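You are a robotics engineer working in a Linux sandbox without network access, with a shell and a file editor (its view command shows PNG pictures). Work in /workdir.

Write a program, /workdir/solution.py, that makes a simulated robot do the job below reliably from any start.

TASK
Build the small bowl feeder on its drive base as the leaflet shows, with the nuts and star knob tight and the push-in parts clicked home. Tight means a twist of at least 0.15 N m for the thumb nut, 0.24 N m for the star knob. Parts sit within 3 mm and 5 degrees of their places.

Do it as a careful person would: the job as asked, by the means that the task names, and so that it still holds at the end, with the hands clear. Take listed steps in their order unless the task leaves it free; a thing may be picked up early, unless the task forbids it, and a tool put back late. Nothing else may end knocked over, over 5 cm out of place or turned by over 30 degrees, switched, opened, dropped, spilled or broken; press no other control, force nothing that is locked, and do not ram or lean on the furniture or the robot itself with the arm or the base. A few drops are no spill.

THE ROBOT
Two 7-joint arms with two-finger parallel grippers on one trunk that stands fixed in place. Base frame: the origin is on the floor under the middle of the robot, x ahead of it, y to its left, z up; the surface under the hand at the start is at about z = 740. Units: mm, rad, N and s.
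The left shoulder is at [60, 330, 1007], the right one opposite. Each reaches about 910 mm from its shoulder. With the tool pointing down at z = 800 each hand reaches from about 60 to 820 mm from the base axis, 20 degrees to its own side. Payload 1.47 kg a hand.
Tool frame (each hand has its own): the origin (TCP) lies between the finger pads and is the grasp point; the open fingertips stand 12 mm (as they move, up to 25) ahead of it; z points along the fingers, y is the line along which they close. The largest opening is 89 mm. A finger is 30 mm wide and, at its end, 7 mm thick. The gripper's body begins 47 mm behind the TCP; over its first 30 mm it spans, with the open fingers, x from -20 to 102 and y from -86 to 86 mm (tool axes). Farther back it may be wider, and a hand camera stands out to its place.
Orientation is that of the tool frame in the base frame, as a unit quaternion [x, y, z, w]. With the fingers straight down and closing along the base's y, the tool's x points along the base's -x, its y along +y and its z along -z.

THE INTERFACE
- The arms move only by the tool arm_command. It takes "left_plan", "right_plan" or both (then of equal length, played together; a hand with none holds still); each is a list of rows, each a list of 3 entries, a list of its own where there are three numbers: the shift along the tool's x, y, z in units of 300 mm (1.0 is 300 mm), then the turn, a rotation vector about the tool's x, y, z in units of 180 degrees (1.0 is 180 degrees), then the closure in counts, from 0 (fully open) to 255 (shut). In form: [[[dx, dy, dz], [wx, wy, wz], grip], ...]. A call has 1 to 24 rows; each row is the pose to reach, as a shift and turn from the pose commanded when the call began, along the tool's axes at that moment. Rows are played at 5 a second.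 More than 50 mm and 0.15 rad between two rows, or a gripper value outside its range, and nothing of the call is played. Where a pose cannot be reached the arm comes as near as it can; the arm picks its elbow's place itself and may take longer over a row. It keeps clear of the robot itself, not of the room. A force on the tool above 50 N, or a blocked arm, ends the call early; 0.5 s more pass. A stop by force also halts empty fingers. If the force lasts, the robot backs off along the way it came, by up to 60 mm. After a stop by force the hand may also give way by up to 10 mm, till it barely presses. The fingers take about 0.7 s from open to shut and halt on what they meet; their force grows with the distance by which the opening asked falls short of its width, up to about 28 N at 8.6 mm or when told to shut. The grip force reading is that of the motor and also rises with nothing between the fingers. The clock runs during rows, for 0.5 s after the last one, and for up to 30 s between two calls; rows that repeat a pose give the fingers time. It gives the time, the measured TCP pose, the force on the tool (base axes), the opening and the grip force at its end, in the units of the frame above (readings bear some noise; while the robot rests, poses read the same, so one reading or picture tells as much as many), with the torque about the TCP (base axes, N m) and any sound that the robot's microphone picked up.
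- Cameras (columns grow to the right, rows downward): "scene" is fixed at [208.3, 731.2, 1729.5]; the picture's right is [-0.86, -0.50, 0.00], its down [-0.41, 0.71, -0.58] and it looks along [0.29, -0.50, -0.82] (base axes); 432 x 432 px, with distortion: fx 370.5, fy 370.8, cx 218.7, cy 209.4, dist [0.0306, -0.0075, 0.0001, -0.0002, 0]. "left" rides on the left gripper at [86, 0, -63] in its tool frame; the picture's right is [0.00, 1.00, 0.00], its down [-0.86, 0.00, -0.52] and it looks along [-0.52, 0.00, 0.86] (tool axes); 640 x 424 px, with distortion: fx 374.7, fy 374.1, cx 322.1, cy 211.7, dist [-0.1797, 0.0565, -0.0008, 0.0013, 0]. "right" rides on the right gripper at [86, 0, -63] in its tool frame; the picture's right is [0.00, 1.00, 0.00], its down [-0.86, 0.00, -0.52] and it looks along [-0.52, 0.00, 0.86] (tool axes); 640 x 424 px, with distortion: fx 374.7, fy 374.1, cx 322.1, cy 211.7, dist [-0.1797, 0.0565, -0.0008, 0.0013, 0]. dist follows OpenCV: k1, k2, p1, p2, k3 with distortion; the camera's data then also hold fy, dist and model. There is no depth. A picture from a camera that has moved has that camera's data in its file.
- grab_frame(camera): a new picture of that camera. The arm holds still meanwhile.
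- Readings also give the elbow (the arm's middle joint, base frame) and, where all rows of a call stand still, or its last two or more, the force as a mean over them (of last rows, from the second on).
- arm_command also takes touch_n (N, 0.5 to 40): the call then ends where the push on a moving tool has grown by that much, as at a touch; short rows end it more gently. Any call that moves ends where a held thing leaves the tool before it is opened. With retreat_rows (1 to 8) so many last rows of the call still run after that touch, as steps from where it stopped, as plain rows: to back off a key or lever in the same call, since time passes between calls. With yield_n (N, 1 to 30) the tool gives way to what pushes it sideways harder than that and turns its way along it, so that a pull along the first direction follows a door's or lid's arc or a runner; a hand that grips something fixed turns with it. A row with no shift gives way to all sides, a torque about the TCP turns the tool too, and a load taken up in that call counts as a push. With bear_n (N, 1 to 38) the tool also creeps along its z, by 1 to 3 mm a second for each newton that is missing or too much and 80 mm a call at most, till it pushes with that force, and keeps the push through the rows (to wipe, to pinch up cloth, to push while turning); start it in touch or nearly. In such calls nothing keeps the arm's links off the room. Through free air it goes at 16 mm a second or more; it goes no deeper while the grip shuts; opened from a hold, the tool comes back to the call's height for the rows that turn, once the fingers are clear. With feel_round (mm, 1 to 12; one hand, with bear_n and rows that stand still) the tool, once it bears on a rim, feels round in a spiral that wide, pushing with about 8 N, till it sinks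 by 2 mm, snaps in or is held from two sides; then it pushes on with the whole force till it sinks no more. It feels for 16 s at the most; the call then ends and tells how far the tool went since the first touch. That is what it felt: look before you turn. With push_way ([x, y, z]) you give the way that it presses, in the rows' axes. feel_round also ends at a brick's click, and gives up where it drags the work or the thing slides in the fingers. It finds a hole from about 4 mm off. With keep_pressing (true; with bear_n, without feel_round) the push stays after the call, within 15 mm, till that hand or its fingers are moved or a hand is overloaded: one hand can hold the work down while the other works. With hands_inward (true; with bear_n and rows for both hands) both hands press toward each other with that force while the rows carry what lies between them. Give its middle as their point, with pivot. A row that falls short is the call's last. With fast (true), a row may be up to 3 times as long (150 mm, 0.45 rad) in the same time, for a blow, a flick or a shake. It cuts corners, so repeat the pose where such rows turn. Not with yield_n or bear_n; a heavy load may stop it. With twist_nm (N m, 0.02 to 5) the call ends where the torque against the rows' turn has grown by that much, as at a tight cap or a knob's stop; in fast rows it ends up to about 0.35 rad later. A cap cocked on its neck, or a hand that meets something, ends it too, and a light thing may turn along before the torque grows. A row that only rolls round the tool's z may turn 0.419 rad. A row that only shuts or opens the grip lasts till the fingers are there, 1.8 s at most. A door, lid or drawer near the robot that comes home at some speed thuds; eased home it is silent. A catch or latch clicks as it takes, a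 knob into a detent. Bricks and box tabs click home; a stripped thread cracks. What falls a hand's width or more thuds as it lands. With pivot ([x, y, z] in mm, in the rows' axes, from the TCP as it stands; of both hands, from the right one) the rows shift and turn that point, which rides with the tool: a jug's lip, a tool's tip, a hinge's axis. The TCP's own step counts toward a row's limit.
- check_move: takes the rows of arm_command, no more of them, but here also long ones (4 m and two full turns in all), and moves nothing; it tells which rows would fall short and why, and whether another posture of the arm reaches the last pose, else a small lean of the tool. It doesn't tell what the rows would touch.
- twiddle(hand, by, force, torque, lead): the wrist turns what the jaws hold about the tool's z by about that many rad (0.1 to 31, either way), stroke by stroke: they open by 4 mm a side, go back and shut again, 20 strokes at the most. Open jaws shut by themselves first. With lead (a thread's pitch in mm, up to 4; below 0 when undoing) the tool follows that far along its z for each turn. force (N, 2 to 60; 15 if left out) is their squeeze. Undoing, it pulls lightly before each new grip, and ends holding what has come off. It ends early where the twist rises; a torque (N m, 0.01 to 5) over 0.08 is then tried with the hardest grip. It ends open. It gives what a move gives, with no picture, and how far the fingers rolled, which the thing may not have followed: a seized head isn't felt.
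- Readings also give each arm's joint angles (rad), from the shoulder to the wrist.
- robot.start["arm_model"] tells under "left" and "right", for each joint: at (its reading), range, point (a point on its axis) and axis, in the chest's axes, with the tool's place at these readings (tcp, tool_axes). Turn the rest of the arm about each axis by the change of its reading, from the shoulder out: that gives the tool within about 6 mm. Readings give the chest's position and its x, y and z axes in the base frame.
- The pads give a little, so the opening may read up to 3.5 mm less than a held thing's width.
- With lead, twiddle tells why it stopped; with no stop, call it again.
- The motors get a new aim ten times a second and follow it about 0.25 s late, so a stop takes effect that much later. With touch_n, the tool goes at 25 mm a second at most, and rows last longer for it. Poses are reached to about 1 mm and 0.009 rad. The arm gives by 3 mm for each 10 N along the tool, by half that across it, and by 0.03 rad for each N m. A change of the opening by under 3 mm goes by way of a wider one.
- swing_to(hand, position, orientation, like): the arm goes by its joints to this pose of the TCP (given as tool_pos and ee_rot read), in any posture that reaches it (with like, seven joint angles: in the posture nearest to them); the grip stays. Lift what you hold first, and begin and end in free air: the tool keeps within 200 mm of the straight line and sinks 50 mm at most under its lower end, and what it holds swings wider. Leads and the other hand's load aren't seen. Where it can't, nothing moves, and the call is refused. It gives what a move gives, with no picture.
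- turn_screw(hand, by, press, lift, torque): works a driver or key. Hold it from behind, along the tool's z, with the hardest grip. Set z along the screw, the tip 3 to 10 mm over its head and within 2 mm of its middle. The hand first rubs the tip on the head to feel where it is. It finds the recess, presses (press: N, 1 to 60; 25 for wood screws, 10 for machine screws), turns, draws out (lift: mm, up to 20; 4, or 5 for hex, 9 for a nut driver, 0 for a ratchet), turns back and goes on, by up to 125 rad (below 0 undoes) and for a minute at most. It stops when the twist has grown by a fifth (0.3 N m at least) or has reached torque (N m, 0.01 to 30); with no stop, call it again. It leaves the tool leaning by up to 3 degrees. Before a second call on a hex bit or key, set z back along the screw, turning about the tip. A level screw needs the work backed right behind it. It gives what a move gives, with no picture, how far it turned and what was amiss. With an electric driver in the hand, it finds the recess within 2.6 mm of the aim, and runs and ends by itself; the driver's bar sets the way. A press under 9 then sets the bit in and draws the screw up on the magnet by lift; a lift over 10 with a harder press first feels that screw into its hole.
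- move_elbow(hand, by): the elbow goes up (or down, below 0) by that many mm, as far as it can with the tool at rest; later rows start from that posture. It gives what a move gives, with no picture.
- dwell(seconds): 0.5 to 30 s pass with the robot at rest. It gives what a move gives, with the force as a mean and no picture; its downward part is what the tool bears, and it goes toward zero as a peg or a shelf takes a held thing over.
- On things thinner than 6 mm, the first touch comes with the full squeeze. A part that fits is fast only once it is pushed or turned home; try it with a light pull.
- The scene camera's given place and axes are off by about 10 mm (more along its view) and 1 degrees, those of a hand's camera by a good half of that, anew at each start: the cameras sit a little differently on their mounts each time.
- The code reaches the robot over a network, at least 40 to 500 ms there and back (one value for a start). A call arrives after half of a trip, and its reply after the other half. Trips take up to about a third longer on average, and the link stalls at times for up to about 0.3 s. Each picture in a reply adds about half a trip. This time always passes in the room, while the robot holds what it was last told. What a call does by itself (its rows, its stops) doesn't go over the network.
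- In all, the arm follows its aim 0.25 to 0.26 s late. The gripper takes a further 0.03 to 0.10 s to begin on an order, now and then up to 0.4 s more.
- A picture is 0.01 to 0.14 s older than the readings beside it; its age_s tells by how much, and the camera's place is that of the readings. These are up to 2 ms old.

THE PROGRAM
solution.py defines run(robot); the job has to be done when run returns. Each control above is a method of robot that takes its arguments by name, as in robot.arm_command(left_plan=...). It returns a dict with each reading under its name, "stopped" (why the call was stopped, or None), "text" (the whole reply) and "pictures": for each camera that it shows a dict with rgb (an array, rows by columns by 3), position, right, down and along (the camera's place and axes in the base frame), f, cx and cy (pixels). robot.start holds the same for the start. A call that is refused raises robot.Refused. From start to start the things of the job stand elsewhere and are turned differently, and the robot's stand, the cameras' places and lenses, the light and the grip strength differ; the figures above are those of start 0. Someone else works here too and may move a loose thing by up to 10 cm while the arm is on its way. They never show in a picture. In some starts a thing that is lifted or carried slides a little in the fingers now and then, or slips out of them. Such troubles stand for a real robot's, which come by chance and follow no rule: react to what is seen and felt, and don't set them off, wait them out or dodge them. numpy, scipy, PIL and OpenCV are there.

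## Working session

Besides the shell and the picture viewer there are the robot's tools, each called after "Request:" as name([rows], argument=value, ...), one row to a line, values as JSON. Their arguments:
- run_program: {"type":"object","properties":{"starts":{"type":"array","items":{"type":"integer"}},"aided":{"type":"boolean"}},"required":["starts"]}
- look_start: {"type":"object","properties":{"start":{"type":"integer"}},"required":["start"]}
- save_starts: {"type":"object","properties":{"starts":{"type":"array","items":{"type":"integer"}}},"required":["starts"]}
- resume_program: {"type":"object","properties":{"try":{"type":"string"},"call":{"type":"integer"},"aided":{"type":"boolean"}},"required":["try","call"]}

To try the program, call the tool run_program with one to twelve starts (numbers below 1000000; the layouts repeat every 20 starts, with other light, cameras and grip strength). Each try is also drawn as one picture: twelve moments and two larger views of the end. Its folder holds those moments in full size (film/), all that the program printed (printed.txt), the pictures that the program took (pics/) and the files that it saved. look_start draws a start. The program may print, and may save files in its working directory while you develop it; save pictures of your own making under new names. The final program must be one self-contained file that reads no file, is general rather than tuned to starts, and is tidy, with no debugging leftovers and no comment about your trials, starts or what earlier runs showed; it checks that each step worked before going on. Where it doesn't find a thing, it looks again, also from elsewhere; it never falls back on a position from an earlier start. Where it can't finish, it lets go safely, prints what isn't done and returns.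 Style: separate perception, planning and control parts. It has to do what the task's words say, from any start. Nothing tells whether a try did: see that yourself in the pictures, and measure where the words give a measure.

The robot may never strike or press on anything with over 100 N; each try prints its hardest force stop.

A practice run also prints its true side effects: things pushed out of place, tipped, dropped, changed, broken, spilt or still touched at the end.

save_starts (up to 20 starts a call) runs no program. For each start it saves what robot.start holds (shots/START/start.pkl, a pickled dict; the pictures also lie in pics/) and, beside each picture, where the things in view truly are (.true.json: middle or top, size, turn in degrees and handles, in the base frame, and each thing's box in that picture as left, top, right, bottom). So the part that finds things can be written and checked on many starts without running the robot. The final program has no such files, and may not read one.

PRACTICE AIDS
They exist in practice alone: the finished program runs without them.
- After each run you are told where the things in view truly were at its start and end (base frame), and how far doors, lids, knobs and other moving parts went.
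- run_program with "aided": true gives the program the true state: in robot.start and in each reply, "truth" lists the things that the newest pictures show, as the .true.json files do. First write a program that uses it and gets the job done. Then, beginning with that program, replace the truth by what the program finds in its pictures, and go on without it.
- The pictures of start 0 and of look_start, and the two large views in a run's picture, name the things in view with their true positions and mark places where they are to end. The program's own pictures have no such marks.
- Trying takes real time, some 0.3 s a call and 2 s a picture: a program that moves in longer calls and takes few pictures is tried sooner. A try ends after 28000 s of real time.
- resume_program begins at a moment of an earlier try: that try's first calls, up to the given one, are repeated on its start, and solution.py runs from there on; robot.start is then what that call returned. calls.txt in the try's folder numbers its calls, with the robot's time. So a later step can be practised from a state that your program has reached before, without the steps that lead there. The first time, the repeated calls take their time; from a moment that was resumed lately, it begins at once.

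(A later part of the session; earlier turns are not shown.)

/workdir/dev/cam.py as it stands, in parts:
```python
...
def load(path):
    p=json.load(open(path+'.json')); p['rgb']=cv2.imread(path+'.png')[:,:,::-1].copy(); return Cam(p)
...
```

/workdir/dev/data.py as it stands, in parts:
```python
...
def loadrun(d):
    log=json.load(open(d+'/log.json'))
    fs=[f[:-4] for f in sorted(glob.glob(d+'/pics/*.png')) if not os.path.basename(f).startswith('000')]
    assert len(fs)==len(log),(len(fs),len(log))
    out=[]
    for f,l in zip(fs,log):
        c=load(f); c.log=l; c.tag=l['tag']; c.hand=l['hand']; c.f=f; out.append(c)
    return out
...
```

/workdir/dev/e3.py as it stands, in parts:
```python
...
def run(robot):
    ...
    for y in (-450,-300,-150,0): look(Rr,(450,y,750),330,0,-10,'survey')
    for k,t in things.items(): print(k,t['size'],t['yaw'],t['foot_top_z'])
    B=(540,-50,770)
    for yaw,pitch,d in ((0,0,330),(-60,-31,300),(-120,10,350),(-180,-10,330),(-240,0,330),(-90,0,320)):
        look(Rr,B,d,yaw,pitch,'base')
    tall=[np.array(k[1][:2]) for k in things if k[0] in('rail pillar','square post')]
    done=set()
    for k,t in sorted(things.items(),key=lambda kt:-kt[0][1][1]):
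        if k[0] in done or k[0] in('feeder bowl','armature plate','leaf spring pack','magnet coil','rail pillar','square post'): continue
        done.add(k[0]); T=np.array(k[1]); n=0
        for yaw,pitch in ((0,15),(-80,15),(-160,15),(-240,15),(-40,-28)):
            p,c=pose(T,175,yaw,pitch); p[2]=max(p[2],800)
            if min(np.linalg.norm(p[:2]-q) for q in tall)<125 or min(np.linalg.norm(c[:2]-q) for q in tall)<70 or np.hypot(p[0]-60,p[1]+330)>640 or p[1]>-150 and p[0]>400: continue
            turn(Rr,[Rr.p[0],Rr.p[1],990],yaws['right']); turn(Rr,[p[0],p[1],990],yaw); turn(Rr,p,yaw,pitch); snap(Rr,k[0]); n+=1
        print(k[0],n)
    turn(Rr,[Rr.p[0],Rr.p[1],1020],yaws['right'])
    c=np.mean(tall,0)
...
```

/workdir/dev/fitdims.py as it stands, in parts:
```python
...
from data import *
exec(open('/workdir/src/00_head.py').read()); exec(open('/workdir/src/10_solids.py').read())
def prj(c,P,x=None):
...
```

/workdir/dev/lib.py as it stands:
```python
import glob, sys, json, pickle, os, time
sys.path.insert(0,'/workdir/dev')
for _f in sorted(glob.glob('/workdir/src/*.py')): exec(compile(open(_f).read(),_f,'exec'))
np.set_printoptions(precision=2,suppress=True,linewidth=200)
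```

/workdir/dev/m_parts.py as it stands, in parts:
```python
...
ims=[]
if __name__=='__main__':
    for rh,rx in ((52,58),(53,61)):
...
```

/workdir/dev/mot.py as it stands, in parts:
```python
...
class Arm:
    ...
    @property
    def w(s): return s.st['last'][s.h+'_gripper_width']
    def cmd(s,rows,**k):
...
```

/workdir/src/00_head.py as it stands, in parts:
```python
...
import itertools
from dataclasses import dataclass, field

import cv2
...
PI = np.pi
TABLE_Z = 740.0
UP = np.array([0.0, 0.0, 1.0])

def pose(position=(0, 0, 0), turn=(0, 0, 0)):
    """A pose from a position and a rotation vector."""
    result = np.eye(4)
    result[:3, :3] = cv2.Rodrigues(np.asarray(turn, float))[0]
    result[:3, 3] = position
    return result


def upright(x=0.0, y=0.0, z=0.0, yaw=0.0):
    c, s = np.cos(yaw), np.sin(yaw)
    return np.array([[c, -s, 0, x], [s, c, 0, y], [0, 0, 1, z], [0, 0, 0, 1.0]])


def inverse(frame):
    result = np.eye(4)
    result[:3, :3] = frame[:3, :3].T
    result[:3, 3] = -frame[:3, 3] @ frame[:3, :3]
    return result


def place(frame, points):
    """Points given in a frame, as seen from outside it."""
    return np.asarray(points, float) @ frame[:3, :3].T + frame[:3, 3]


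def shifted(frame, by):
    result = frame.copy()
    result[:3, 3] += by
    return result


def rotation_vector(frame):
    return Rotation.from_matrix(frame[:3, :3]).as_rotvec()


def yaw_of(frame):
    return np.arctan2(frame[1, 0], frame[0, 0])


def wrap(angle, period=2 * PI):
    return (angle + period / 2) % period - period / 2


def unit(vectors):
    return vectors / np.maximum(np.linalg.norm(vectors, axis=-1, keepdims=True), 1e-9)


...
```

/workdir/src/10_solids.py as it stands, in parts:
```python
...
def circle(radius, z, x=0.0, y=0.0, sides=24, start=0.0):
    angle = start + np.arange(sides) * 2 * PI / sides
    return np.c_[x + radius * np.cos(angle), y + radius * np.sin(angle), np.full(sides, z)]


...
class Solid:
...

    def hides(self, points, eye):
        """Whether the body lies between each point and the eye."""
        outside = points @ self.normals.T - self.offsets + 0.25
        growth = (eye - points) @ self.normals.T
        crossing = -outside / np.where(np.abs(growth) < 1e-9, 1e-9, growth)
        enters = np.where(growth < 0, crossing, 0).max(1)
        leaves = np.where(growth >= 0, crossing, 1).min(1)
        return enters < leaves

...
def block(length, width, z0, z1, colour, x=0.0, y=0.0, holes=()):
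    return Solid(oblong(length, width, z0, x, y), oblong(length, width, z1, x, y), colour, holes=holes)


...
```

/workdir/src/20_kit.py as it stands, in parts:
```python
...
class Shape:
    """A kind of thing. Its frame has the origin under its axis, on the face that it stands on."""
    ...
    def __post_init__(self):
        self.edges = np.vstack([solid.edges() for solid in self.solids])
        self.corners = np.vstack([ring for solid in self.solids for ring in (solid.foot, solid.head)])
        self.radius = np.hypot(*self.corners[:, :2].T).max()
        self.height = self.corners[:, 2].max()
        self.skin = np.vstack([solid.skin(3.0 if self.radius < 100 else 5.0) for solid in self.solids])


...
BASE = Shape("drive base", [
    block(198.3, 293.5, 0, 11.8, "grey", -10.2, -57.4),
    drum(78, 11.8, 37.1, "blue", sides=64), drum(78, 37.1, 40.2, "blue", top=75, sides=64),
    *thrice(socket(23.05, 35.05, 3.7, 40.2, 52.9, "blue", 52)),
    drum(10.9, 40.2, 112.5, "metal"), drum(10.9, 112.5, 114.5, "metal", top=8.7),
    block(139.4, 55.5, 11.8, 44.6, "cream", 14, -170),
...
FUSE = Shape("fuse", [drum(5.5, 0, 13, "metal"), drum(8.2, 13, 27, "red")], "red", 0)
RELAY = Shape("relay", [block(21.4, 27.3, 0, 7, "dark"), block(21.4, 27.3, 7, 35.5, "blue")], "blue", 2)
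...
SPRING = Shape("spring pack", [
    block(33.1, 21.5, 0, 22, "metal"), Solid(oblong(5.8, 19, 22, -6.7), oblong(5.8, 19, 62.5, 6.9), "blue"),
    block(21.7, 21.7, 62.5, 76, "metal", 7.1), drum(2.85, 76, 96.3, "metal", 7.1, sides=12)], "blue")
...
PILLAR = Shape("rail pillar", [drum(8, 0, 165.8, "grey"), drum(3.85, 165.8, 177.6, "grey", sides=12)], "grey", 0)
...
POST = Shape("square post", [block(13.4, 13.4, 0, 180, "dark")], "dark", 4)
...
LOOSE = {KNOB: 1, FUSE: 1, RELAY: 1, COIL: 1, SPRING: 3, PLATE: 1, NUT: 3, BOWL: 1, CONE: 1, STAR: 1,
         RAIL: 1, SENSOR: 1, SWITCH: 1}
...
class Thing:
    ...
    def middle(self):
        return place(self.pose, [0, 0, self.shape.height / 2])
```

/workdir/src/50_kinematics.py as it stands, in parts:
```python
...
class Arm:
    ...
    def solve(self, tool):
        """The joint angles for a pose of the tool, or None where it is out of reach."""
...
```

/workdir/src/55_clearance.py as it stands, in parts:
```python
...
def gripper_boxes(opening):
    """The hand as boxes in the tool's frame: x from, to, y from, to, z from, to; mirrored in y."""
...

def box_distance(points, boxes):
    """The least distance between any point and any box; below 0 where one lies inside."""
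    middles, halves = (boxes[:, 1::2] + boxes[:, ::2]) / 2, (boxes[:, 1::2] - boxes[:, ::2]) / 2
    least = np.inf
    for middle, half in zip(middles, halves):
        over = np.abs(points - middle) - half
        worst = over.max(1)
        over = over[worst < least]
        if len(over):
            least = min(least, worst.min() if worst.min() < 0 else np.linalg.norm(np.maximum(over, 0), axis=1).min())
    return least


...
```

```bash
cd /workdir && python - <<'E'
import re
s=open('src/10_solids.py').read()
s=s.replace('''    def hides(self, points, eye):
        """Whether the body lies between each point and the eye."""''','''    def faces(self):
        """For each face: its corners, its outward normal and its colour."""
        sides = np.stack([self.foot, np.roll(self.foot, -1, 0), np.roll(self.head, -1, 0), self.head], 1)
        if not self.closed:
            return [(side, 0 * UP, self.colour) for side in sides]
        return ([(face, normal, self.colour) for face, normal in zip([*sides, self.head, self.foot], self.normals)]
                + [(hole, UP, "hole") for hole in self.holes])

    def hides(self, points, eye):
        """Whether the body lies between each point and the eye."""''')
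open('src/10_solids.py','w').write(s)
s=open('src/20_kit.py').read()
s=s.replace('''        self.skin = np.vstack([solid.skin(3.0 if self.radius < 100 else 5.0) for solid in self.solids])
''','''        self.centre = (self.corners.min(0) + self.corners.max(0)) / 2
        self.extent = np.linalg.norm(self.corners - self.centre, axis=1).max()

    @cached_property
    def skin(self):
        return np.vstack([solid.skin(3.0 if self.radius < 100 else 5.0) for solid in self.solids])

    @cached_property
    def faces(self):
        """All faces' corners in one array, where each face begins in it, their normals and colours."""
        rings, normals, colours = zip(*(face for solid in self.solids for face in solid.faces()))
        return np.vstack(rings), np.cumsum([0, *map(len, rings)]), np.array(normals), colours
''')
s=s.replace("return place(self.pose, [0, 0, self.shape.height / 2])","return place(self.pose, self.shape.centre)")
open('src/20_kit.py','w').write(s)
s=open('src/00_head.py').read()
s=s.replace("from dataclasses import dataclass, field\n","from dataclasses import dataclass, field, replace\nfrom functools import cached_property\n")
open('src/00_head.py','w').write(s)
s=open('src/55_clearance.py').read()
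head=s[:s.index('def box_distance')]
open('src/55_clearance.py','w').write(s[s.index('def box_distance'):])
open('src/25_gripper.py','w').write(head.rstrip()+'''


def finger_shape(opening):
    """The two fingers, in the tool's frame."""
    return Shape("fingers", [block(x1 - x0, y1 - y0, z0, z1, "dark", (x0 + x1) / 2, side * (y0 + y1) / 2)
                             for x0, x1, y0, y1, z0, z1 in gripper_boxes(opening)[:3] + [-1, 1, 0, 3, 0, 1]
                             for side in (-1, 1)], "dark")
''')
E
cat > src/30_views.py <<'E'
# ======================================================================================
# Perception
# ======================================================================================

MOUNT = np.array([[0, -0.8554, -0.518, 86.1], [1, 0, 0, 0], [0, -0.518, 0.8554, -62.8], [0, 0, 0, 1.0]])
TABLE_TINT = np.array([0.70, 1.0, 0.955])

# Hue (degrees), saturation and brightness (0 to 1), each from and to.
COLOURS = {
    "table": (150, 195, 0.13, 0.62, 0.10, 1.2),
    "yellow": (38, 66, 0.33, 1.2, 0.20, 1.2),
    "orange": (13, 38, 0.50, 1.2, 0.10, 1.2),
    "red": (-20, 13, 0.35, 1.2, 0.12, 1.2),
    "blue": (205, 240, 0.35, 1.2, 0.08, 1.2),
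    "green": (105, 150, 0.30, 1.2, 0.08, 1.2),
    "cream": (25, 75, -1, 0.36, 0.42, 1.2),
    "wood": (22, 48, 0.22, 0.68, 0.22, 1.2),
}
INKS = ["any", "hole", "dark", "grey", "metal", *COLOURS]


def band(values, low, high, softness):
    return np.clip(np.minimum(values - low, high - values) / softness + 0.5, 0, 1)


@dataclass
class Camera:
    """What is learnt about a hand's camera: how it really sits on its mount, and its colour cast."""
    offset: np.ndarray = field(default_factory=lambda: np.eye(4))
    tints: list = field(default_factory=list)

    @property
    def gains(self):
        return np.clip(TABLE_TINT / np.median(self.tints, 0), 0.8, 1.25) if self.tints else np.ones(3)


class View:
    """A picture from a hand's camera."""

    def __init__(self, picture, camera, opening):
        self.camera = camera
        axes = np.transpose([picture["right"], picture["down"], picture["along"]])
        self.given = pose(picture["position"], Rotation.from_matrix(axes).as_rotvec())
        self.tool = self.given @ inverse(MOUNT)
        self.fingers = Thing(finger_shape(opening), self.tool)
        self.focal = np.array([picture["f"], picture.get("fy", picture["f"])])
        self.centre = np.array([picture["cx"], picture["cy"]])
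        self.distortion = picture.get("dist", [0.0] * 5)
        self.rgb = np.asarray(picture["rgb"])
        self.size = np.array(self.rgb.shape[1::-1])
        table = self.rgb[self.classify(self.smooth(), ["table"])[0] > 0.9]
        if len(table) > 0.2 * self.size.prod():
            camera.tints.append(np.median(table / table[:, 1:2], 0))

    @property
    def frame(self):
        return self.given @ self.camera.offset

    @property
    def eye(self):
        return self.frame[:3, 3]

    def smooth(self):
        return cv2.GaussianBlur(self.rgb.astype(np.float32), (0, 0), 0.6)

    def project(self, points):
        local = place(inverse(self.frame), points)
        x, y = np.moveaxis(local[..., :2] / np.maximum(local[..., 2:], 1.0), -1, 0)
        k1, k2, p1, p2, k3 = self.distortion
        r2 = x * x + y * y
        scale = 1 + r2 * (k1 + r2 * (k2 + r2 * k3)) + 2 * (p1 * y + p2 * x)
        return np.stack([x * scale + p2 * r2, y * scale + p1 * r2], -1) * self.focal + self.centre

    def inside(self, pixels, margin=0.0):
        return ((pixels > margin) & (pixels < self.size - 1 - margin)).all(-1)

    def classify(self, rgb, colours):
        """How well each pixel fits each of the colours, from 0 to 1."""
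        hue, saturation, brightness = cv2.split(cv2.cvtColor(rgb * np.float32(self.camera.gains / 255), cv2.COLOR_RGB2HSV))
        hue = np.where(hue > 300, hue - 360, hue)

        def fit(colour):
            if colour in COLOURS:
                h0, h1, s0, s1, b0, b1 = COLOURS[colour]
                return band(hue, h0, h1, 6) * band(saturation, s0, s1, 0.1) * band(brightness, b0, b1, 0.08)
            neutral = band(saturation * brightness / (brightness + 0.1), -1, 0.15, 0.08) * (1 - fit("table"))
            low, high = {"dark": (-1, 0.42), "grey": (0.22, 2), "metal": (-1, 2)}[colour]
            return neutral * band(brightness, low, high, 0.1)
        return [fit(colour) for colour in colours]


def paint(canvas, thing, eye, to_cells, ink=None):
    """Draws a thing's faces from far to near, each with the number of its colour."""
    corners, starts, normals, colours = thing.shape.faces
    sight = place(inverse(thing.pose), eye) - corners
    cells = np.round(16 * np.clip(to_cells(place(thing.pose, corners)), -2000, 2000)).astype(np.int32)
    depth = np.maximum.reduceat(np.linalg.norm(sight, axis=1), starts[:-1])
    facing = np.flatnonzero((normals * sight[starts[:-1]]).sum(1) >= 0)
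    for k in facing[np.argsort(-depth[facing])]:
        cv2.fillPoly(canvas, [cells[starts[k]:starts[k + 1]]], ink or 1 + INKS.index(colours[k]), shift=4)


class Chart:
    """A picture redrawn on a level grid round a point, with the things that are known left blank."""

    def __init__(self, view, centre, half_size, cell, known):
        self.view, self.eye, self.centre, self.cell = view, view.eye, centre, cell
        self.half = np.ceil(np.broadcast_to(half_size, 2) / cell).astype(int)
        x, y = np.meshgrid(*(np.arange(-half, half + 1) * cell for half in self.half))
        pixels = np.clip(view.project(centre + np.stack([x, y, 0 * x], -1)), -9, 9999).astype(np.float32)
        self.rgb = cv2.remap(view.smooth(), pixels, None, cv2.INTER_LINEAR)
        covered = np.zeros(x.shape, np.uint8)
        for thing in [view.fingers, *known]:
            paint(covered, thing, self.eye, lambda points: self.cast(points) + self.half, 1)
        self.open = (view.inside(pixels) & (cv2.dilate(covered, None) == 0)).astype(np.float32)

    def cast(self, points):
        """Where points fall on the grid as seen from the eye, in cells from its centre."""
        rays = points - self.eye
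        stretch = (self.eye[2] - self.centre[2]) / np.maximum(-rays[:, 2:], 10.0)
        return (self.eye[:2] + rays[:, :2] * stretch - self.centre[:2]) / self.cell

    def evidence(self, colours):
        """For each colour a grid: 1 where it shows, -1 where it does not, 0 where nothing is known."""
        return [(2 * fit - 1) * self.open for fit in self.view.classify(self.rgb, colours)]
E
cat > src/35_edges.py <<'E'
def hidden(points, eye, thing):
    """Which of the points a thing hides from the eye."""
    sight, middle = unit(points - eye), thing.middle - eye
    near = np.linalg.norm(np.cross(sight, middle), axis=1) < thing.shape.extent + 1
    result = np.zeros(len(points), bool)
    if near.any():
        into = inverse(thing.pose)
        points, eye = place(into, points[near]), place(into, eye)
        result[near] = np.any([solid.hides(points, eye) for solid in thing.shape.solids], 0)
    return result


def edge_points(thing, view, others):
    """Points a few pixels apart on the visible edges of a thing, and the edges' directions."""
    edges = thing.shape.edges
    sight = place(inverse(thing.pose), view.eye) - edges[:, :3]
    edges = edges[(edges[:, 6:9] * sight).sum(1) * (edges[:, 9:] * sight).sum(1) <= 0]
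    starts, ends = place(thing.pose, edges[:, :3]), place(thing.pose, edges[:, 3:6])
    lengths = np.linalg.norm(view.project(starts) - view.project(ends), axis=1)
    counts = np.clip(np.round(lengths / 3), 1, 60).astype(int)
    which = np.repeat(np.arange(len(edges)), counts)
    part = (np.arange(len(which)) + 0.5 - (np.cumsum(counts) - counts)[which]) / counts[which]
    points = starts[which] + part[:, None] * (ends - starts)[which]
    keep = view.inside(view.project(points), 6)
    for cover in [thing, view.fingers, *others]:
        keep[keep] = ~hidden(points[keep], view.eye, cover)
    return points[keep], unit(ends - starts)[which[keep]], np.minimum(lengths / counts / 3, 1)[which[keep]]


def seek_edges(view, pixels, across, doubt):
    """How far off the picture's edges lie, across the expected ones, and how clear they are."""
    steps = np.arange(-1, 1.001, 1 / 16) * (max(2.0, 2.2 * doubt) + 0.5)
    image, along = view.smooth(), across[:, ::-1] * [1, -1]
    lines = pixels[:, None] + steps[:, None] * across[:, None]
    contrast = sum(side * cv2.remap(image, (lines + (0.5 * side * across + k * along)[:, None]).astype(np.float32), None,
                                    cv2.INTER_CUBIC, borderMode=cv2.BORDER_REPLICATE)
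                   for side in (-1, 1) for k in (-1, 0, 1))
    contrast = np.linalg.norm(contrast, axis=2) / 3
    before, peak, after = contrast[:, :-2], contrast[:, 1:-1], contrast[:, 2:]
    merit = np.where((peak >= before) & (peak > after), peak / (peak + 30), 0) * np.exp(-0.5 * (steps[1:-1] / doubt) ** 2)
    best = np.arange(len(pixels)), merit.argmax(1)
    fine = np.clip(0.5 * (before - after)[best] / np.minimum((before - 2 * peak + after)[best], -1e-6), -1, 1)
    clarity = np.where(merit[best] > 0, peak[best] ** 2 / (peak[best] ** 2 + 15.0 ** 2), 0)
    return steps[1:-1][best[1]] + fine * (steps[1] - steps[0]), clarity


@dataclass
class EdgeMatch:
    """A thing's edges as measured in one picture."""
    view: View
    points: np.ndarray
    slopes: np.ndarray      # pixels across the edge for each mm that its point moves
    misses: np.ndarray
    clarity: np.ndarray
    lengths: np.ndarray     # the share of edge that each point stands for

    def influence(self, frame):
        """How the edges shift with a shift along, and a turn about, the axes of a frame."""
        return np.c_[self.slopes @ frame[:3, :3], np.cross(self.points - frame[:3, 3], self.slopes) @ frame[:3, :3]]


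def match_edges(thing, views, others, doubt):
    matches = []
    for view in views:
        points, directions, lengths = edge_points(thing, view, others)
        if len(points) >= 8:
            pixels = view.project(points)
            across = unit(view.project(points + 0.1 * directions) - pixels)[:, ::-1] * [-1, 1]
            slopes = ((view.project(points + 0.1 * np.eye(3)[:, None]) - pixels) * across).sum(2).T / 0.1
            matches.append(EdgeMatch(view, points, slopes, *seek_edges(view, pixels, across, doubt), lengths))
    return matches


def robust_step(influence, matches, doubt, leeway, so_far):
    """The change that best explains the edges' misses, held back by each value's leeway."""
    misses = np.concatenate([match.misses for match in matches])
    trust = np.concatenate([match.clarity * match.lengths for match in matches])
    stiffness, step = 1 / np.maximum(leeway, 1e-6) ** 2, np.zeros(len(leeway))
    for _ in range(6):
        weighted = influence.T * trust / (1 + ((misses - influence @ step) / (0.7 * doubt)) ** 2) ** 2 / doubt ** 2
        step = np.linalg.solve(weighted @ influence + np.diag(stiffness), weighted @ misses - stiffness * so_far)
    return step


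ON_TABLE = np.array([10, 10, 0, 0, 0, 0.3])


def refine(thing, views, others, leeway=ON_TABLE, pivot=None, doubts=(3, 2, 1.5, 1, 1)):
    """Moves a thing till its edges lie on those of the pictures.

    The leeway tells how far it may shift along and turn about the pivot's axes.
    The score is the share of its visible edges that the pictures show."""
    pivot = pose(thing.middle) if pivot is None else pivot
    thing, so_far = replace(thing, score=0.0), np.zeros(6)
    for doubt in doubts:
        matches = match_edges(thing, views, others, doubt)
        if not matches:
            return thing
        step = robust_step(np.vstack([match.influence(pivot) for match in matches]), matches, doubt, leeway, so_far)
        so_far += step
        thing.pose = pivot @ pose(step[:3], step[3:]) @ inverse(pivot) @ thing.pose
        pivot = shifted(pivot, pivot[:3, :3] @ step[:3])
    thing.score = (sum((match.lengths * match.clarity * np.exp(-(match.misses / 1.2) ** 2)).sum() for match in matches)
                   / sum(match.lengths.sum() for match in matches))
    return thing


def calibrate(base, views, others, doubts):
    """Finds the base's pose together with how the cameras sit on their mounts."""
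    cameras = list({id(view.camera): view.camera for view in views}.values())
    leeway = np.r_[30, 30, 0, 0, 0, 0.3, np.tile([3, 3, 6, 0.012, 0.012, 0.012], len(cameras))]
    base = replace(base)
    for doubt in doubts:
        matches = match_edges(base, views, others, doubt)
        influence = np.vstack([
            np.hstack([match.influence(base.pose)] + [-match.influence(match.view.frame) * (match.view.camera is camera)
                                                      for camera in cameras]) for match in matches])
        so_far = np.concatenate([np.zeros(6)] + [np.r_[c.offset[:3, 3], rotation_vector(c.offset)] for c in cameras])
        steps = robust_step(influence, matches, doubt, leeway, so_far).reshape(-1, 2, 3)
        base.pose = base.pose @ pose(*steps[0])
        for camera, step in zip(cameras, steps[1:]):
            camera.offset = camera.offset @ pose(*step)
    return base
E
cat > dev/off.py <<'E'
from lib import *
NAMES={'fuse carrier':FUSE,'plug-in relay':RELAY,'leaf spring pack':SPRING}
for s in [*LOOSE,PILLAR,POST]: NAMES[s.name]=s
def loadpic(f):
    p=json.load(open(f+'.json')); p['rgb']=cv2.imread(f+'.png')[:,:,::-1].copy(); return p
def loadviews(d):
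    log=json.load(open(d+'/log.json'))
    fs=[f[:-4] for f in sorted(glob.glob(d+'/pics/*.png')) if not os.path.basename(f).startswith('000')]
    cams={'left':Camera(),'right':Camera()}; out=[]; truth={}
    for f,l in zip(fs,log):
        v=View(loadpic(f),cams[l['hand']],l[l['hand']+'_gripper_width']); v.tag=l['tag']; v.hand=l['hand']; v.log=l; out.append(v)
        for t in l['truth'] or []: truth[(t['name'],tuple(t['middle']))]=t
    return out,cams,list(truth.values())
def sheet(ims,cols,path,scale=1):
    ims=[cv2.resize(i,None,fx=scale,fy=scale,interpolation=cv2.INTER_CUBIC if scale>1 else cv2.INTER_AREA) for i in ims]
    h=max(i.shape[0] for i in ims); w=max(i.shape[1] for i in ims)
    ims=[cv2.copyMakeBorder(i,0,h-i.shape[0],0,w-i.shape[1],cv2.BORDER_CONSTANT) for i in ims]
    while len(ims)%cols: ims.append(np.zeros_like(ims[0]))
    cv2.imwrite(path,np.vstack([np.hstack(ims[r:r+cols]) for r in range(0,len(ims),cols)])[:,:,::-1])
def overlay(v,things,s=1,crop=None,size=300,others=None):
    uv=[v.project(edge_points(t,v,[o for o in (others if others is not None else things) if o is not t])[0]) for t in things]
    uv=np.vstack(uv+[np.zeros((0,2))])
    M=np.array([[s,0,0],[0,s,0.]]); shape=tuple((v.size*s).astype(int))
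    if crop is not None:
        c=v.project(place(crop.pose,crop.shape.corners)); c=np.clip(c,0,v.size); m=(c.min(0)+c.max(0))/2; s=size/((c.max(0)-c.min(0)).max()+24)
        M=np.array([[s,0,size/2-m[0]*s],[0,s,size/2-m[1]*s]]); shape=(size,size)
    im=cv2.warpAffine((255*(v.rgb/255.)**.75).astype('u1'),M,shape,flags=cv2.INTER_CUBIC)
    for p in uv*s+M[:,2]: cv2.circle(im,tuple(np.round(p*16).astype(int)),12,(255,0,255),-1,cv2.LINE_AA,4)
    return im
RUNS=['runs/006_start1']+sorted(glob.glob('runs/007_*'))
E
python - <<'E'
import sys; sys.path.insert(0,'dev')
from off import *
pal={'table':(0,90,90),'yellow':(255,255,0),'orange':(255,128,0),'red':(255,0,0),'blue':(0,0,255),'green':(0,255,0),'cream':(255,230,200),'dark':(90,0,90),'grey':(170,170,170)}
ims=[]
for d,k in zip(RUNS[1:],(5,5,2,5,6,2)):
    V,cams,truth=loadviews(d); print(d,[c.gains for c in cams.values()],len(truth))
    v=V[k]; F=v.classify(v.smooth(),list(pal)); im=sum(f[...,None]*np.array(c) for f,c in zip(F,pal.values()))
    ims+=[v.rgb,np.clip(im,0,255).astype('u1')]
print(truth[0])
sheet(ims,4,'v/a.png',.75)
E
```

```text
Traceback (most recent call last):
  File "<stdin>", line 6, in <module>
  File "/workdir/dev/off.py", line 12, in loadviews
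    for t in l['truth'] or []: truth[(t['name'],tuple(t['middle']))]=t
                                                      ~^^^^^^^^^^
KeyError: 'middle'
```

```bash
cd /workdir && python -c "
import json
l=json.load(open('runs/007_start0/log.json')); print(l[1]['truth'][:2]); print([k for k in l[1]])"
```

```text
[{'name': 'magnet coil', 'centre': [709.0, 15.0, 768.0], 'size': [48.0, 46.0, 56.0], 'yaw': -93.0, 'tilt': 0, 'foot_top_z': [740.0, 796.0]}, {'name': 'leaf spring pack', 'centre': [354.0, -2.0, 788.0], 'size': [35.0, 22.0, 97.0], 'yaw': 6.0, 'tilt': 0, 'foot_top_z': [740.0, 837.0]}]
['tag', 'hand', 'truth', 'stopped', 't', 'left_tool_pos', 'left_ee_rot', 'left_ft_force', 'left_mean force', 'left_ft_torque', 'left_gripper_width', 'left_grip_force', 'left_joint angles', 'left_elbow', 'right_tool_pos', 'right_ee_rot', 'right_ft_force', 'right_mean force', 'right_ft_torque', 'right_gripper_width', 'right_grip_force', 'right_joint angles', 'right_elbow', "left joints allow a turn about the tool's z of", 'chest position', 'chest axes']
```

```bash
cd /workdir && sed -i "s/t\['middle'\]/t['centre']/" dev/off.py && python - <<'E'
import sys; sys.path.insert(0,'dev')
from off import *
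pal={'table':(0,90,90),'yellow':(255,255,0),'orange':(255,128,0),'red':(255,0,0),'blue':(0,0,255),'green':(0,255,0),'cream':(255,230,200),'dark':(90,0,90),'grey':(170,170,170)}
ims=[]
for d,k in zip(RUNS[1:],(5,5,2,5,6,2)):
    V,cams,truth=loadviews(d); print(d,[c.gains for c in cams.values()],len(truth))
    v=V[k]; F=v.classify(v.smooth(),list(pal)); im=sum(f[...,None]*np.array(c) for f,c in zip(F,pal.values()))
    ims+=[v.rgb,np.clip(im,0,255).astype('u1')]
print({k:v for k,v in V[1].log.items() if k!='truth'})
sheet(ims,4,'v/a.png',.75)
E
```

```text
runs/007_start0 [array([0.88, 1.  , 0.98]), array([0.91, 1.  , 0.99])] 16
runs/007_start12 [array([0.91, 1.  , 1.  ]), array([0.93, 1.  , 0.98])] 16
runs/007_start2 [array([0.89, 1.  , 0.99]), array([0.92, 1.  , 0.97])] 18
runs/007_start3 [array([0.95, 1.  , 0.96]), array([0.97, 1.  , 0.97])] 16
runs/007_start5 [array([0.99, 1.  , 0.94]), array([1.  , 1.  , 0.95])] 16
runs/007_start9 [array([0.96, 1.  , 1.  ]), array([0.93, 1.  , 1.01])] 17
{'tag': 'survey', 'hand': 'left', 'stopped': None, 't': 13.3, 'left_tool_pos': [510.0, 66.6, 1080.5], 'left_ee_rot': [0.708, -0.706, 0.001, -0.001], 'left_ft_force': [0.2, 0.6, 0.4], 'left_mean force': [-0.16, -0.51, 0.05], 'left_ft_torque': [0.0, 0.01, -0.01], 'left_gripper_width': 88.8, 'left_grip_force': 0.1, 'left_joint angles': [0.243, 0.159, 0.319, 1.531, -0.051, 1.459, -1.004], 'left_elbow': [148.4, 289.9, 1287.6], 'right_tool_pos': [330.1, -429.8, 1099.7], 'right_ee_rot': [0.924, 0.383, -0.001, -0.002], 'right_ft_force': [-0.3, -0.4, -0.5], 'right_mean force': [-0.03, -0.07, -0.09], 'right_ft_torque': [-0.03, 0.0, 0.0], 'right_gripper_width': 88.6, 'right_grip_force': 0.0, 'right_joint angles': [-0.318, -0.634, -0.026, 2.218, -0.014, 1.559, -1.122], 'right_elbow': [-67.1, -289.8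, 1274.4], "left joints allow a turn about the tool's z of": [2.094, -4.014], 'chest position': [0.1, 0.1, 1007.0], 'chest axes': [[1.0, 0.0, 0.0], [0.0, 1.0, 0.0], [0.0, 0.0, 1.0]]}
```

View /workdir/v/a.png

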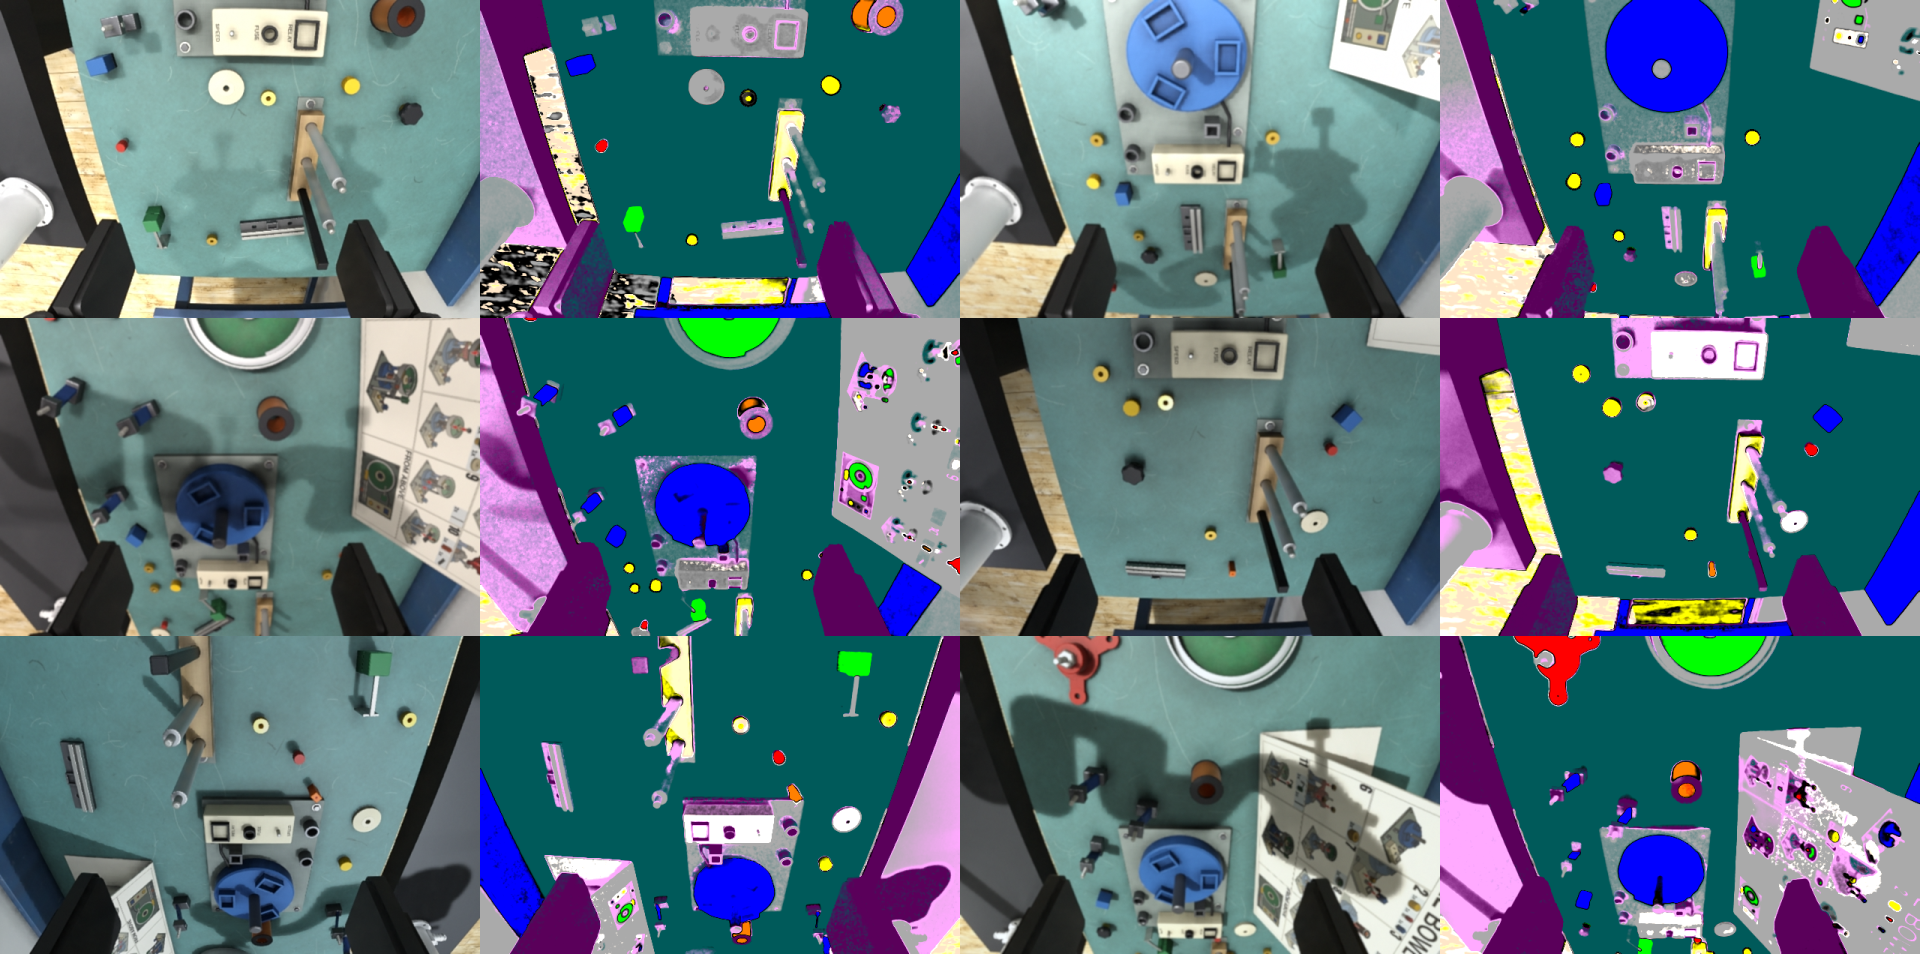

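```bash
cd /workdir && cat > src/40_search.py <<'E'
def best_views(views, point, count=4):
    """The nearest pictures that show a point."""
    showing = [view for view in views if view.inside(view.project(point), -20)
               and not hidden(np.array([point]), view.eye, view.fingers)[0]]
    return sorted(showing, key=lambda view: np.linalg.norm(view.eye - point))[:count]


def stencil(thing, chart, half):
    """For each colour, the weights of the cells that should show it; round the thing should be table."""
    canvas = np.zeros(2 * half[::-1] + 1, np.uint8)
    paint(canvas, thing, chart.eye, lambda points: chart.cast(points) + half)
    masks = {INKS[ink - 1]: canvas == ink for ink in np.unique(canvas) if ink > 1}
    masks["around"] = (cv2.dilate(canvas, None, iterations=3) > 0) & (canvas == 0)
    total = sum(np.sqrt(mask.sum()) for mask in masks.values())
    return {colour: (mask / np.sqrt(max(mask.sum(), 1)) / total).astype(np.float32) for colour, mask in masks.items()}


def match_colours(guess, views, known, reach, yaws):
    """The place within reach of a guess, and the turn, at which a thing's colours fit best."""
    shape = guess.shape
    centre = np.r_[guess.pose[:2, 3], guess.middle[2]]
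    turned = [Thing(shape, upright(*centre, yaw) @ shifted(guess.pose, -centre)) for yaw in yaws]
    corners = np.vstack([place(thing.pose, shape.corners) for thing in turned])
    cell = max(0.8, min(shape.radius, shape.extent) / 20)
    steps = int(np.ceil(reach / cell))
    agreement, weight = np.zeros((2, len(yaws), 2 * steps + 1, 2 * steps + 1))
    for view in best_views(views, guess.middle):
        half = np.minimum(np.abs(Chart(view, centre, 0, cell, []).cast(corners)).max(0) + 5, 90).astype(int)
        chart = Chart(view, centre, (half + steps - 0.5) * cell, cell, known)
        evidence = chart.evidence(shape)
        sharpness = min(1.0, 350 / np.linalg.norm(view.eye - centre)) ** 2
        for k, thing in enumerate(turned):
            masks = stencil(thing, chart, half)
            agreement[k] += sharpness * sum(cv2.matchTemplate(evidence[c], masks[c], cv2.TM_CCORR) for c in masks)
            weight[k] += sharpness * cv2.matchTemplate(chart.open, sum(masks.values()), cv2.TM_CCORR)
    scores = agreement / (weight + 0.25)
    k, row, column = np.unravel_index(scores.argmax(), scores.shape)
    return Thing(shape, shifted(turned[k].pose, [(column - steps) * cell, (row - steps) * cell, 0]), scores.max())


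def patches(shape, rest, views, known, centre, half_size):
    """Places where the pictures agree that a shape's key colour lies, the likeliest first."""
    keyed = place(rest, np.vstack([np.vstack([s.foot, s.head]) for s in shape.solids if s.colour == shape.key]))
    level = np.r_[centre[:2], TABLE_Z + min(40.0, (keyed[:, 2].mean() + keyed[:, 2].max()) / 2)]
    cell, size = 3.0, min(np.ptp(keyed[:, :2], axis=0).min(), 120.0)
    charts = [Chart(view, level, half_size, cell, known) for view in views]
    votes = sum(chart.view.classify(chart.rgb, [shape.key])[0] * chart.open for chart in charts)
    votes, seen = (cv2.GaussianBlur(grid, (0, 0), max(0.8, 0.25 * size / cell)) for grid in (votes, sum(c.open for c in charts)))
    votes /= seen + 0.7
    span = 2 * int(0.7 * shape.radius / cell) + 3
    peaks = np.argwhere((votes == cv2.dilate(votes, np.ones((span, span)))) & (votes > 0.12))
    peaks = peaks[np.argsort(-votes[tuple(peaks.T)])]
    return level[:2] + (peaks[:, ::-1] - charts[0].half) * cell
E
python - <<'E'
s=open('/workdir/src/30_views.py').read()
s=s[:s.index('    def evidence')]+'''    def evidence(self, shape):
        """For each of a shape's colours a grid: 1 where it shows, -1 where not, 0 where nothing is known."""
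        colours = [*{solid.colour for solid in shape.solids} - {"any"}, "table"]
        fits = dict(zip(colours, self.view.classify(self.rgb, colours)))
        grids = {colour: 2 * fit - 1 for colour, fit in fits.items()}
        grids["around"] = fits["table"] - fits[shape.key]
        light = self.rgb[..., 0] + 10
        grids["hole"] = np.clip(6 * (1 - light / cv2.morphologyEx(light, cv2.MORPH_CLOSE, np.ones((15, 15)))) - 1, -1, 1)
        return {colour: grid * self.open for colour, grid in grids.items()}
'''
open('/workdir/src/30_views.py','w').write(s)
E
cat > dev/boot.py <<'E'
from off import *
def truthpose(t):
    s=NAMES[t['name']]; yaw=np.radians(t['yaw']); T=upright(0,0,740+(4 if s in(PILLAR,POST) else 0),yaw)
    c=place(T,s.centre*[1,1,0]); T[:2,3]=np.array(t['centre'][:2])-c[:2]
    return Thing(s,T)
def boot(d):
    V,cams,truth=loadviews(d); t0=time.time()
    S=[v for v in V if v.tag=='survey']
    seeds=patches(BASE,np.eye(4),S,[],np.array([520,0]),np.array([350,650]))
    b=match_colours(Thing(BASE,upright(*seeds[0],740)),S,[],40,np.arange(72)*PI/36)
    print(d,seeds[:3].ravel(),b.pose[:2,3],np.degrees(yaw_of(b.pose)).round(1),round(b.score,2),round(time.time()-t0,1))
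    b=calibrate(b,S,[],(8,6,4,3,2,1.5,1))
    print('   ',b.pose[:2,3],[np.r_[c.offset[:3,3],100*rotation_vector(c.offset)] for c in cams.values()])
    b=calibrate(b,V,[],(4,3,2,1.5,1,1,.8,.8))
    print('   ',b.pose[:2,3],[np.r_[c.offset[:3,3],100*rotation_vector(c.offset)] for c in cams.values()],np.degrees(yaw_of(b.pose)).round(2),round(time.time()-t0,1))
    return V,cams,truth,b
if __name__=='__main__':
  for d in RUNS:
    V,cams,truth,b=boot(d)
    T=[truthpose(t) for t in truth]; out=[]
    for t in T:
        r=refine(t,best_views(V,t.middle,5),[b]+[o for o in T if o is not t]); out.append((t.shape.name,r.pose))
        print('      %-15s'%t.shape.name,(r.middle-t.middle)[:2],'%.1f %.2f'%(np.degrees(wrap(yaw_of(r.pose)-yaw_of(t.pose))),r.score)) if d==RUNS[0] else None
    pickle.dump((b.pose,{k:c.offset for k,c in cams.items()},out),open(d+'/boot.pkl','wb'))
E
python dev/boot.py
```

```text
runs/006_start1 [ 571.    6.  394. -333.] [580.31   6.  ] 0.0 0.21 2.6
    [580.74   5.26] [array([-2.76,  2.62,  6.13, -0.14,  0.14,  0.19]), array([ 3.3 ,  3.98, -2.43, -0.31, -0.3 ,  0.35])]
    [580.91   5.38] [array([-0.96,  2.67,  6.16, -0.15, -0.26, -0.08]), array([ 2.88,  4.07, -2.64, -0.28, -0.23,  0.39])] 0.17 10.7
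      magnet coil     [ 1.01 -0.46] -1.3 0.54
      spring pack     [0.2  0.56] -1.1 0.54
      spring pack     [-0.27 -0.83] -0.2 0.50
      spring pack     [-1.38 -0.03] 1.3 0.50
      armature plate  [ 0.08 -1.02] -0.2 0.18
      feeder bowl     [0.06 0.71] 0.3 0.59
      centre cone     [ 2.32 -0.14] -1.4 0.69
      feed rail       [ 1.13 -0.86] 0.5 0.71
      square post     [ 1.04 -0.05] -5.0 0.45
      level switch    [0.63 0.21] -0.7 0.23
      thumb nut       [ 1.3  -0.72] 2.8 0.67
      thumb nut       [ 1.03 -0.64] 0.9 0.68
      thumb nut       [1.8  0.88] 4.6 0.69
      star knob       [0.09 0.06] -5.7 0.35
      rail pillar     [1.1 0.5] 9.3 0.45
      rail pillar     [0.99 0.61] -6.9 0.54
runs/007_start0 [ 529.  162.  745. -651.  388. -651.] [529.   152.69] 5.0 0.15 2.9
    [529.39 156.19] [array([  2.02,  -1.52, -10.94,  -0.12,  -0.09,  -0.17]), array([-3.18, -2.55,  0.79,  0.45,  1.43, -0.61])]
    [529.44 156.09] [array([  1.72,  -2.03, -10.66,  -0.22,  -0.02,  -0.17]), array([ 2.33,  0.44, -0.96,  1.03,  0.58, -0.15])] 0.08 9.1
runs/007_start12 [478. -33.] [478.   -51.61] 0.0 0.22 2.1
    [479.11 -44.94] [array([ 1.3 , -1.5 , -0.06, -0.28,  0.09,  0.48]), array([-5.08, -3.56, -4.43, -0.59, -0.66, -0.34])]
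    [480.39 -45.59] [array([-0.37, -1.77, -0.6 , -0.32,  0.5 ,  0.06]), array([-3.59, -5.55, -4.08, -0.93, -0.92, -0.11])] -0.09 9.5
runs/007_start2 [481.  57.] [481.    47.69] 0.0 0.19 2.4
    [479.91  55.96] [array([ 2.55, -2.43, -5.31, -0.08,  0.59, -0.51]), array([-4.7 , -4.22, -0.44,  0.34,  0.05, -0.11])]
    [481.23  56.  ] [array([ 1.04, -5.35, -4.96, -0.61,  0.92, -0.7 ]), array([-3.76, -4.02,  0.07,  0.39, -0.2 ,  0.38])] 0.02 9.1
runs/007_start3 [ 532.  153.  757. -651.  391. -651.] [532. 153.] 0.0 0.29 2.0
    [530.24 154.77] [array([-0.25, -1.69, 12.8 ,  0.47,  0.06, -0.  ]), array([ 2.37, -6.05, -4.62,  0.41,  0.15,  0.01])]
    [530.26 154.94] [array([ 0.45, -2.02, 12.92,  0.41, -0.1 , -0.07]), array([ 0.37, -6.44, -4.49,  0.33,  0.63,  0.24])] 0.03 8.4
runs/007_start5 [ 484.  108.  355. -390.] [484.    98.69] 0.0 0.33 2.5
    [480.65 105.26] [array([-3.46, -4.53,  5.43, -0.03, -0.13, -0.61]), array([ -4.73, -11.32,   3.06,  -2.07,   1.94,   0.01])]
    [480.49 105.43] [array([-3.87, -5.36,  5.93, -0.2 , -0.04, -0.42]), array([ 4.04, -4.76, 10.82,  0.48, -0.11, -0.77])] 0.12 9.1
runs/007_start9 [481. -36.] [481.   -54.61] 0.0 0.21 2.7
    [480.7 -44.4] [array([ 3.71, -6.37,  3.89,  0.77,  1.19, -0.8 ]), array([-0.35, -1.47, -5.89,  0.  ,  1.31, -0.44])]
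    [480.54 -44.19] [array([ 1.41, -7.6 ,  2.8 ,  0.64,  1.58, -0.94]), array([-0.14, -1.24, -5.86,  0.05,  1.27, -0.5 ])] -0.0 11.4
```

```bash
cd /workdir && cat > dev/t.py <<'E'
from off import *
def restore(d):
    V,cams,truth=loadviews(d); bp,offs,out=pickle.load(open(d+'/boot.pkl','rb'))
    for k in cams: cams[k].offset=offs[k]
    return V,Thing(BASE,bp),[Thing(NAMES[n],p) for n,p in out]
if __name__=='__main__':
    V,b,T=restore(RUNS[0]); ims=[]
    for t in T:
        for v in best_views(V,t.middle,2): ims.append(overlay(v,[t],crop=t,size=200,others=[b]+T))
    sheet(ims,8,'v/a.png')
E
python dev/t.py
```

```text
(no output)
```

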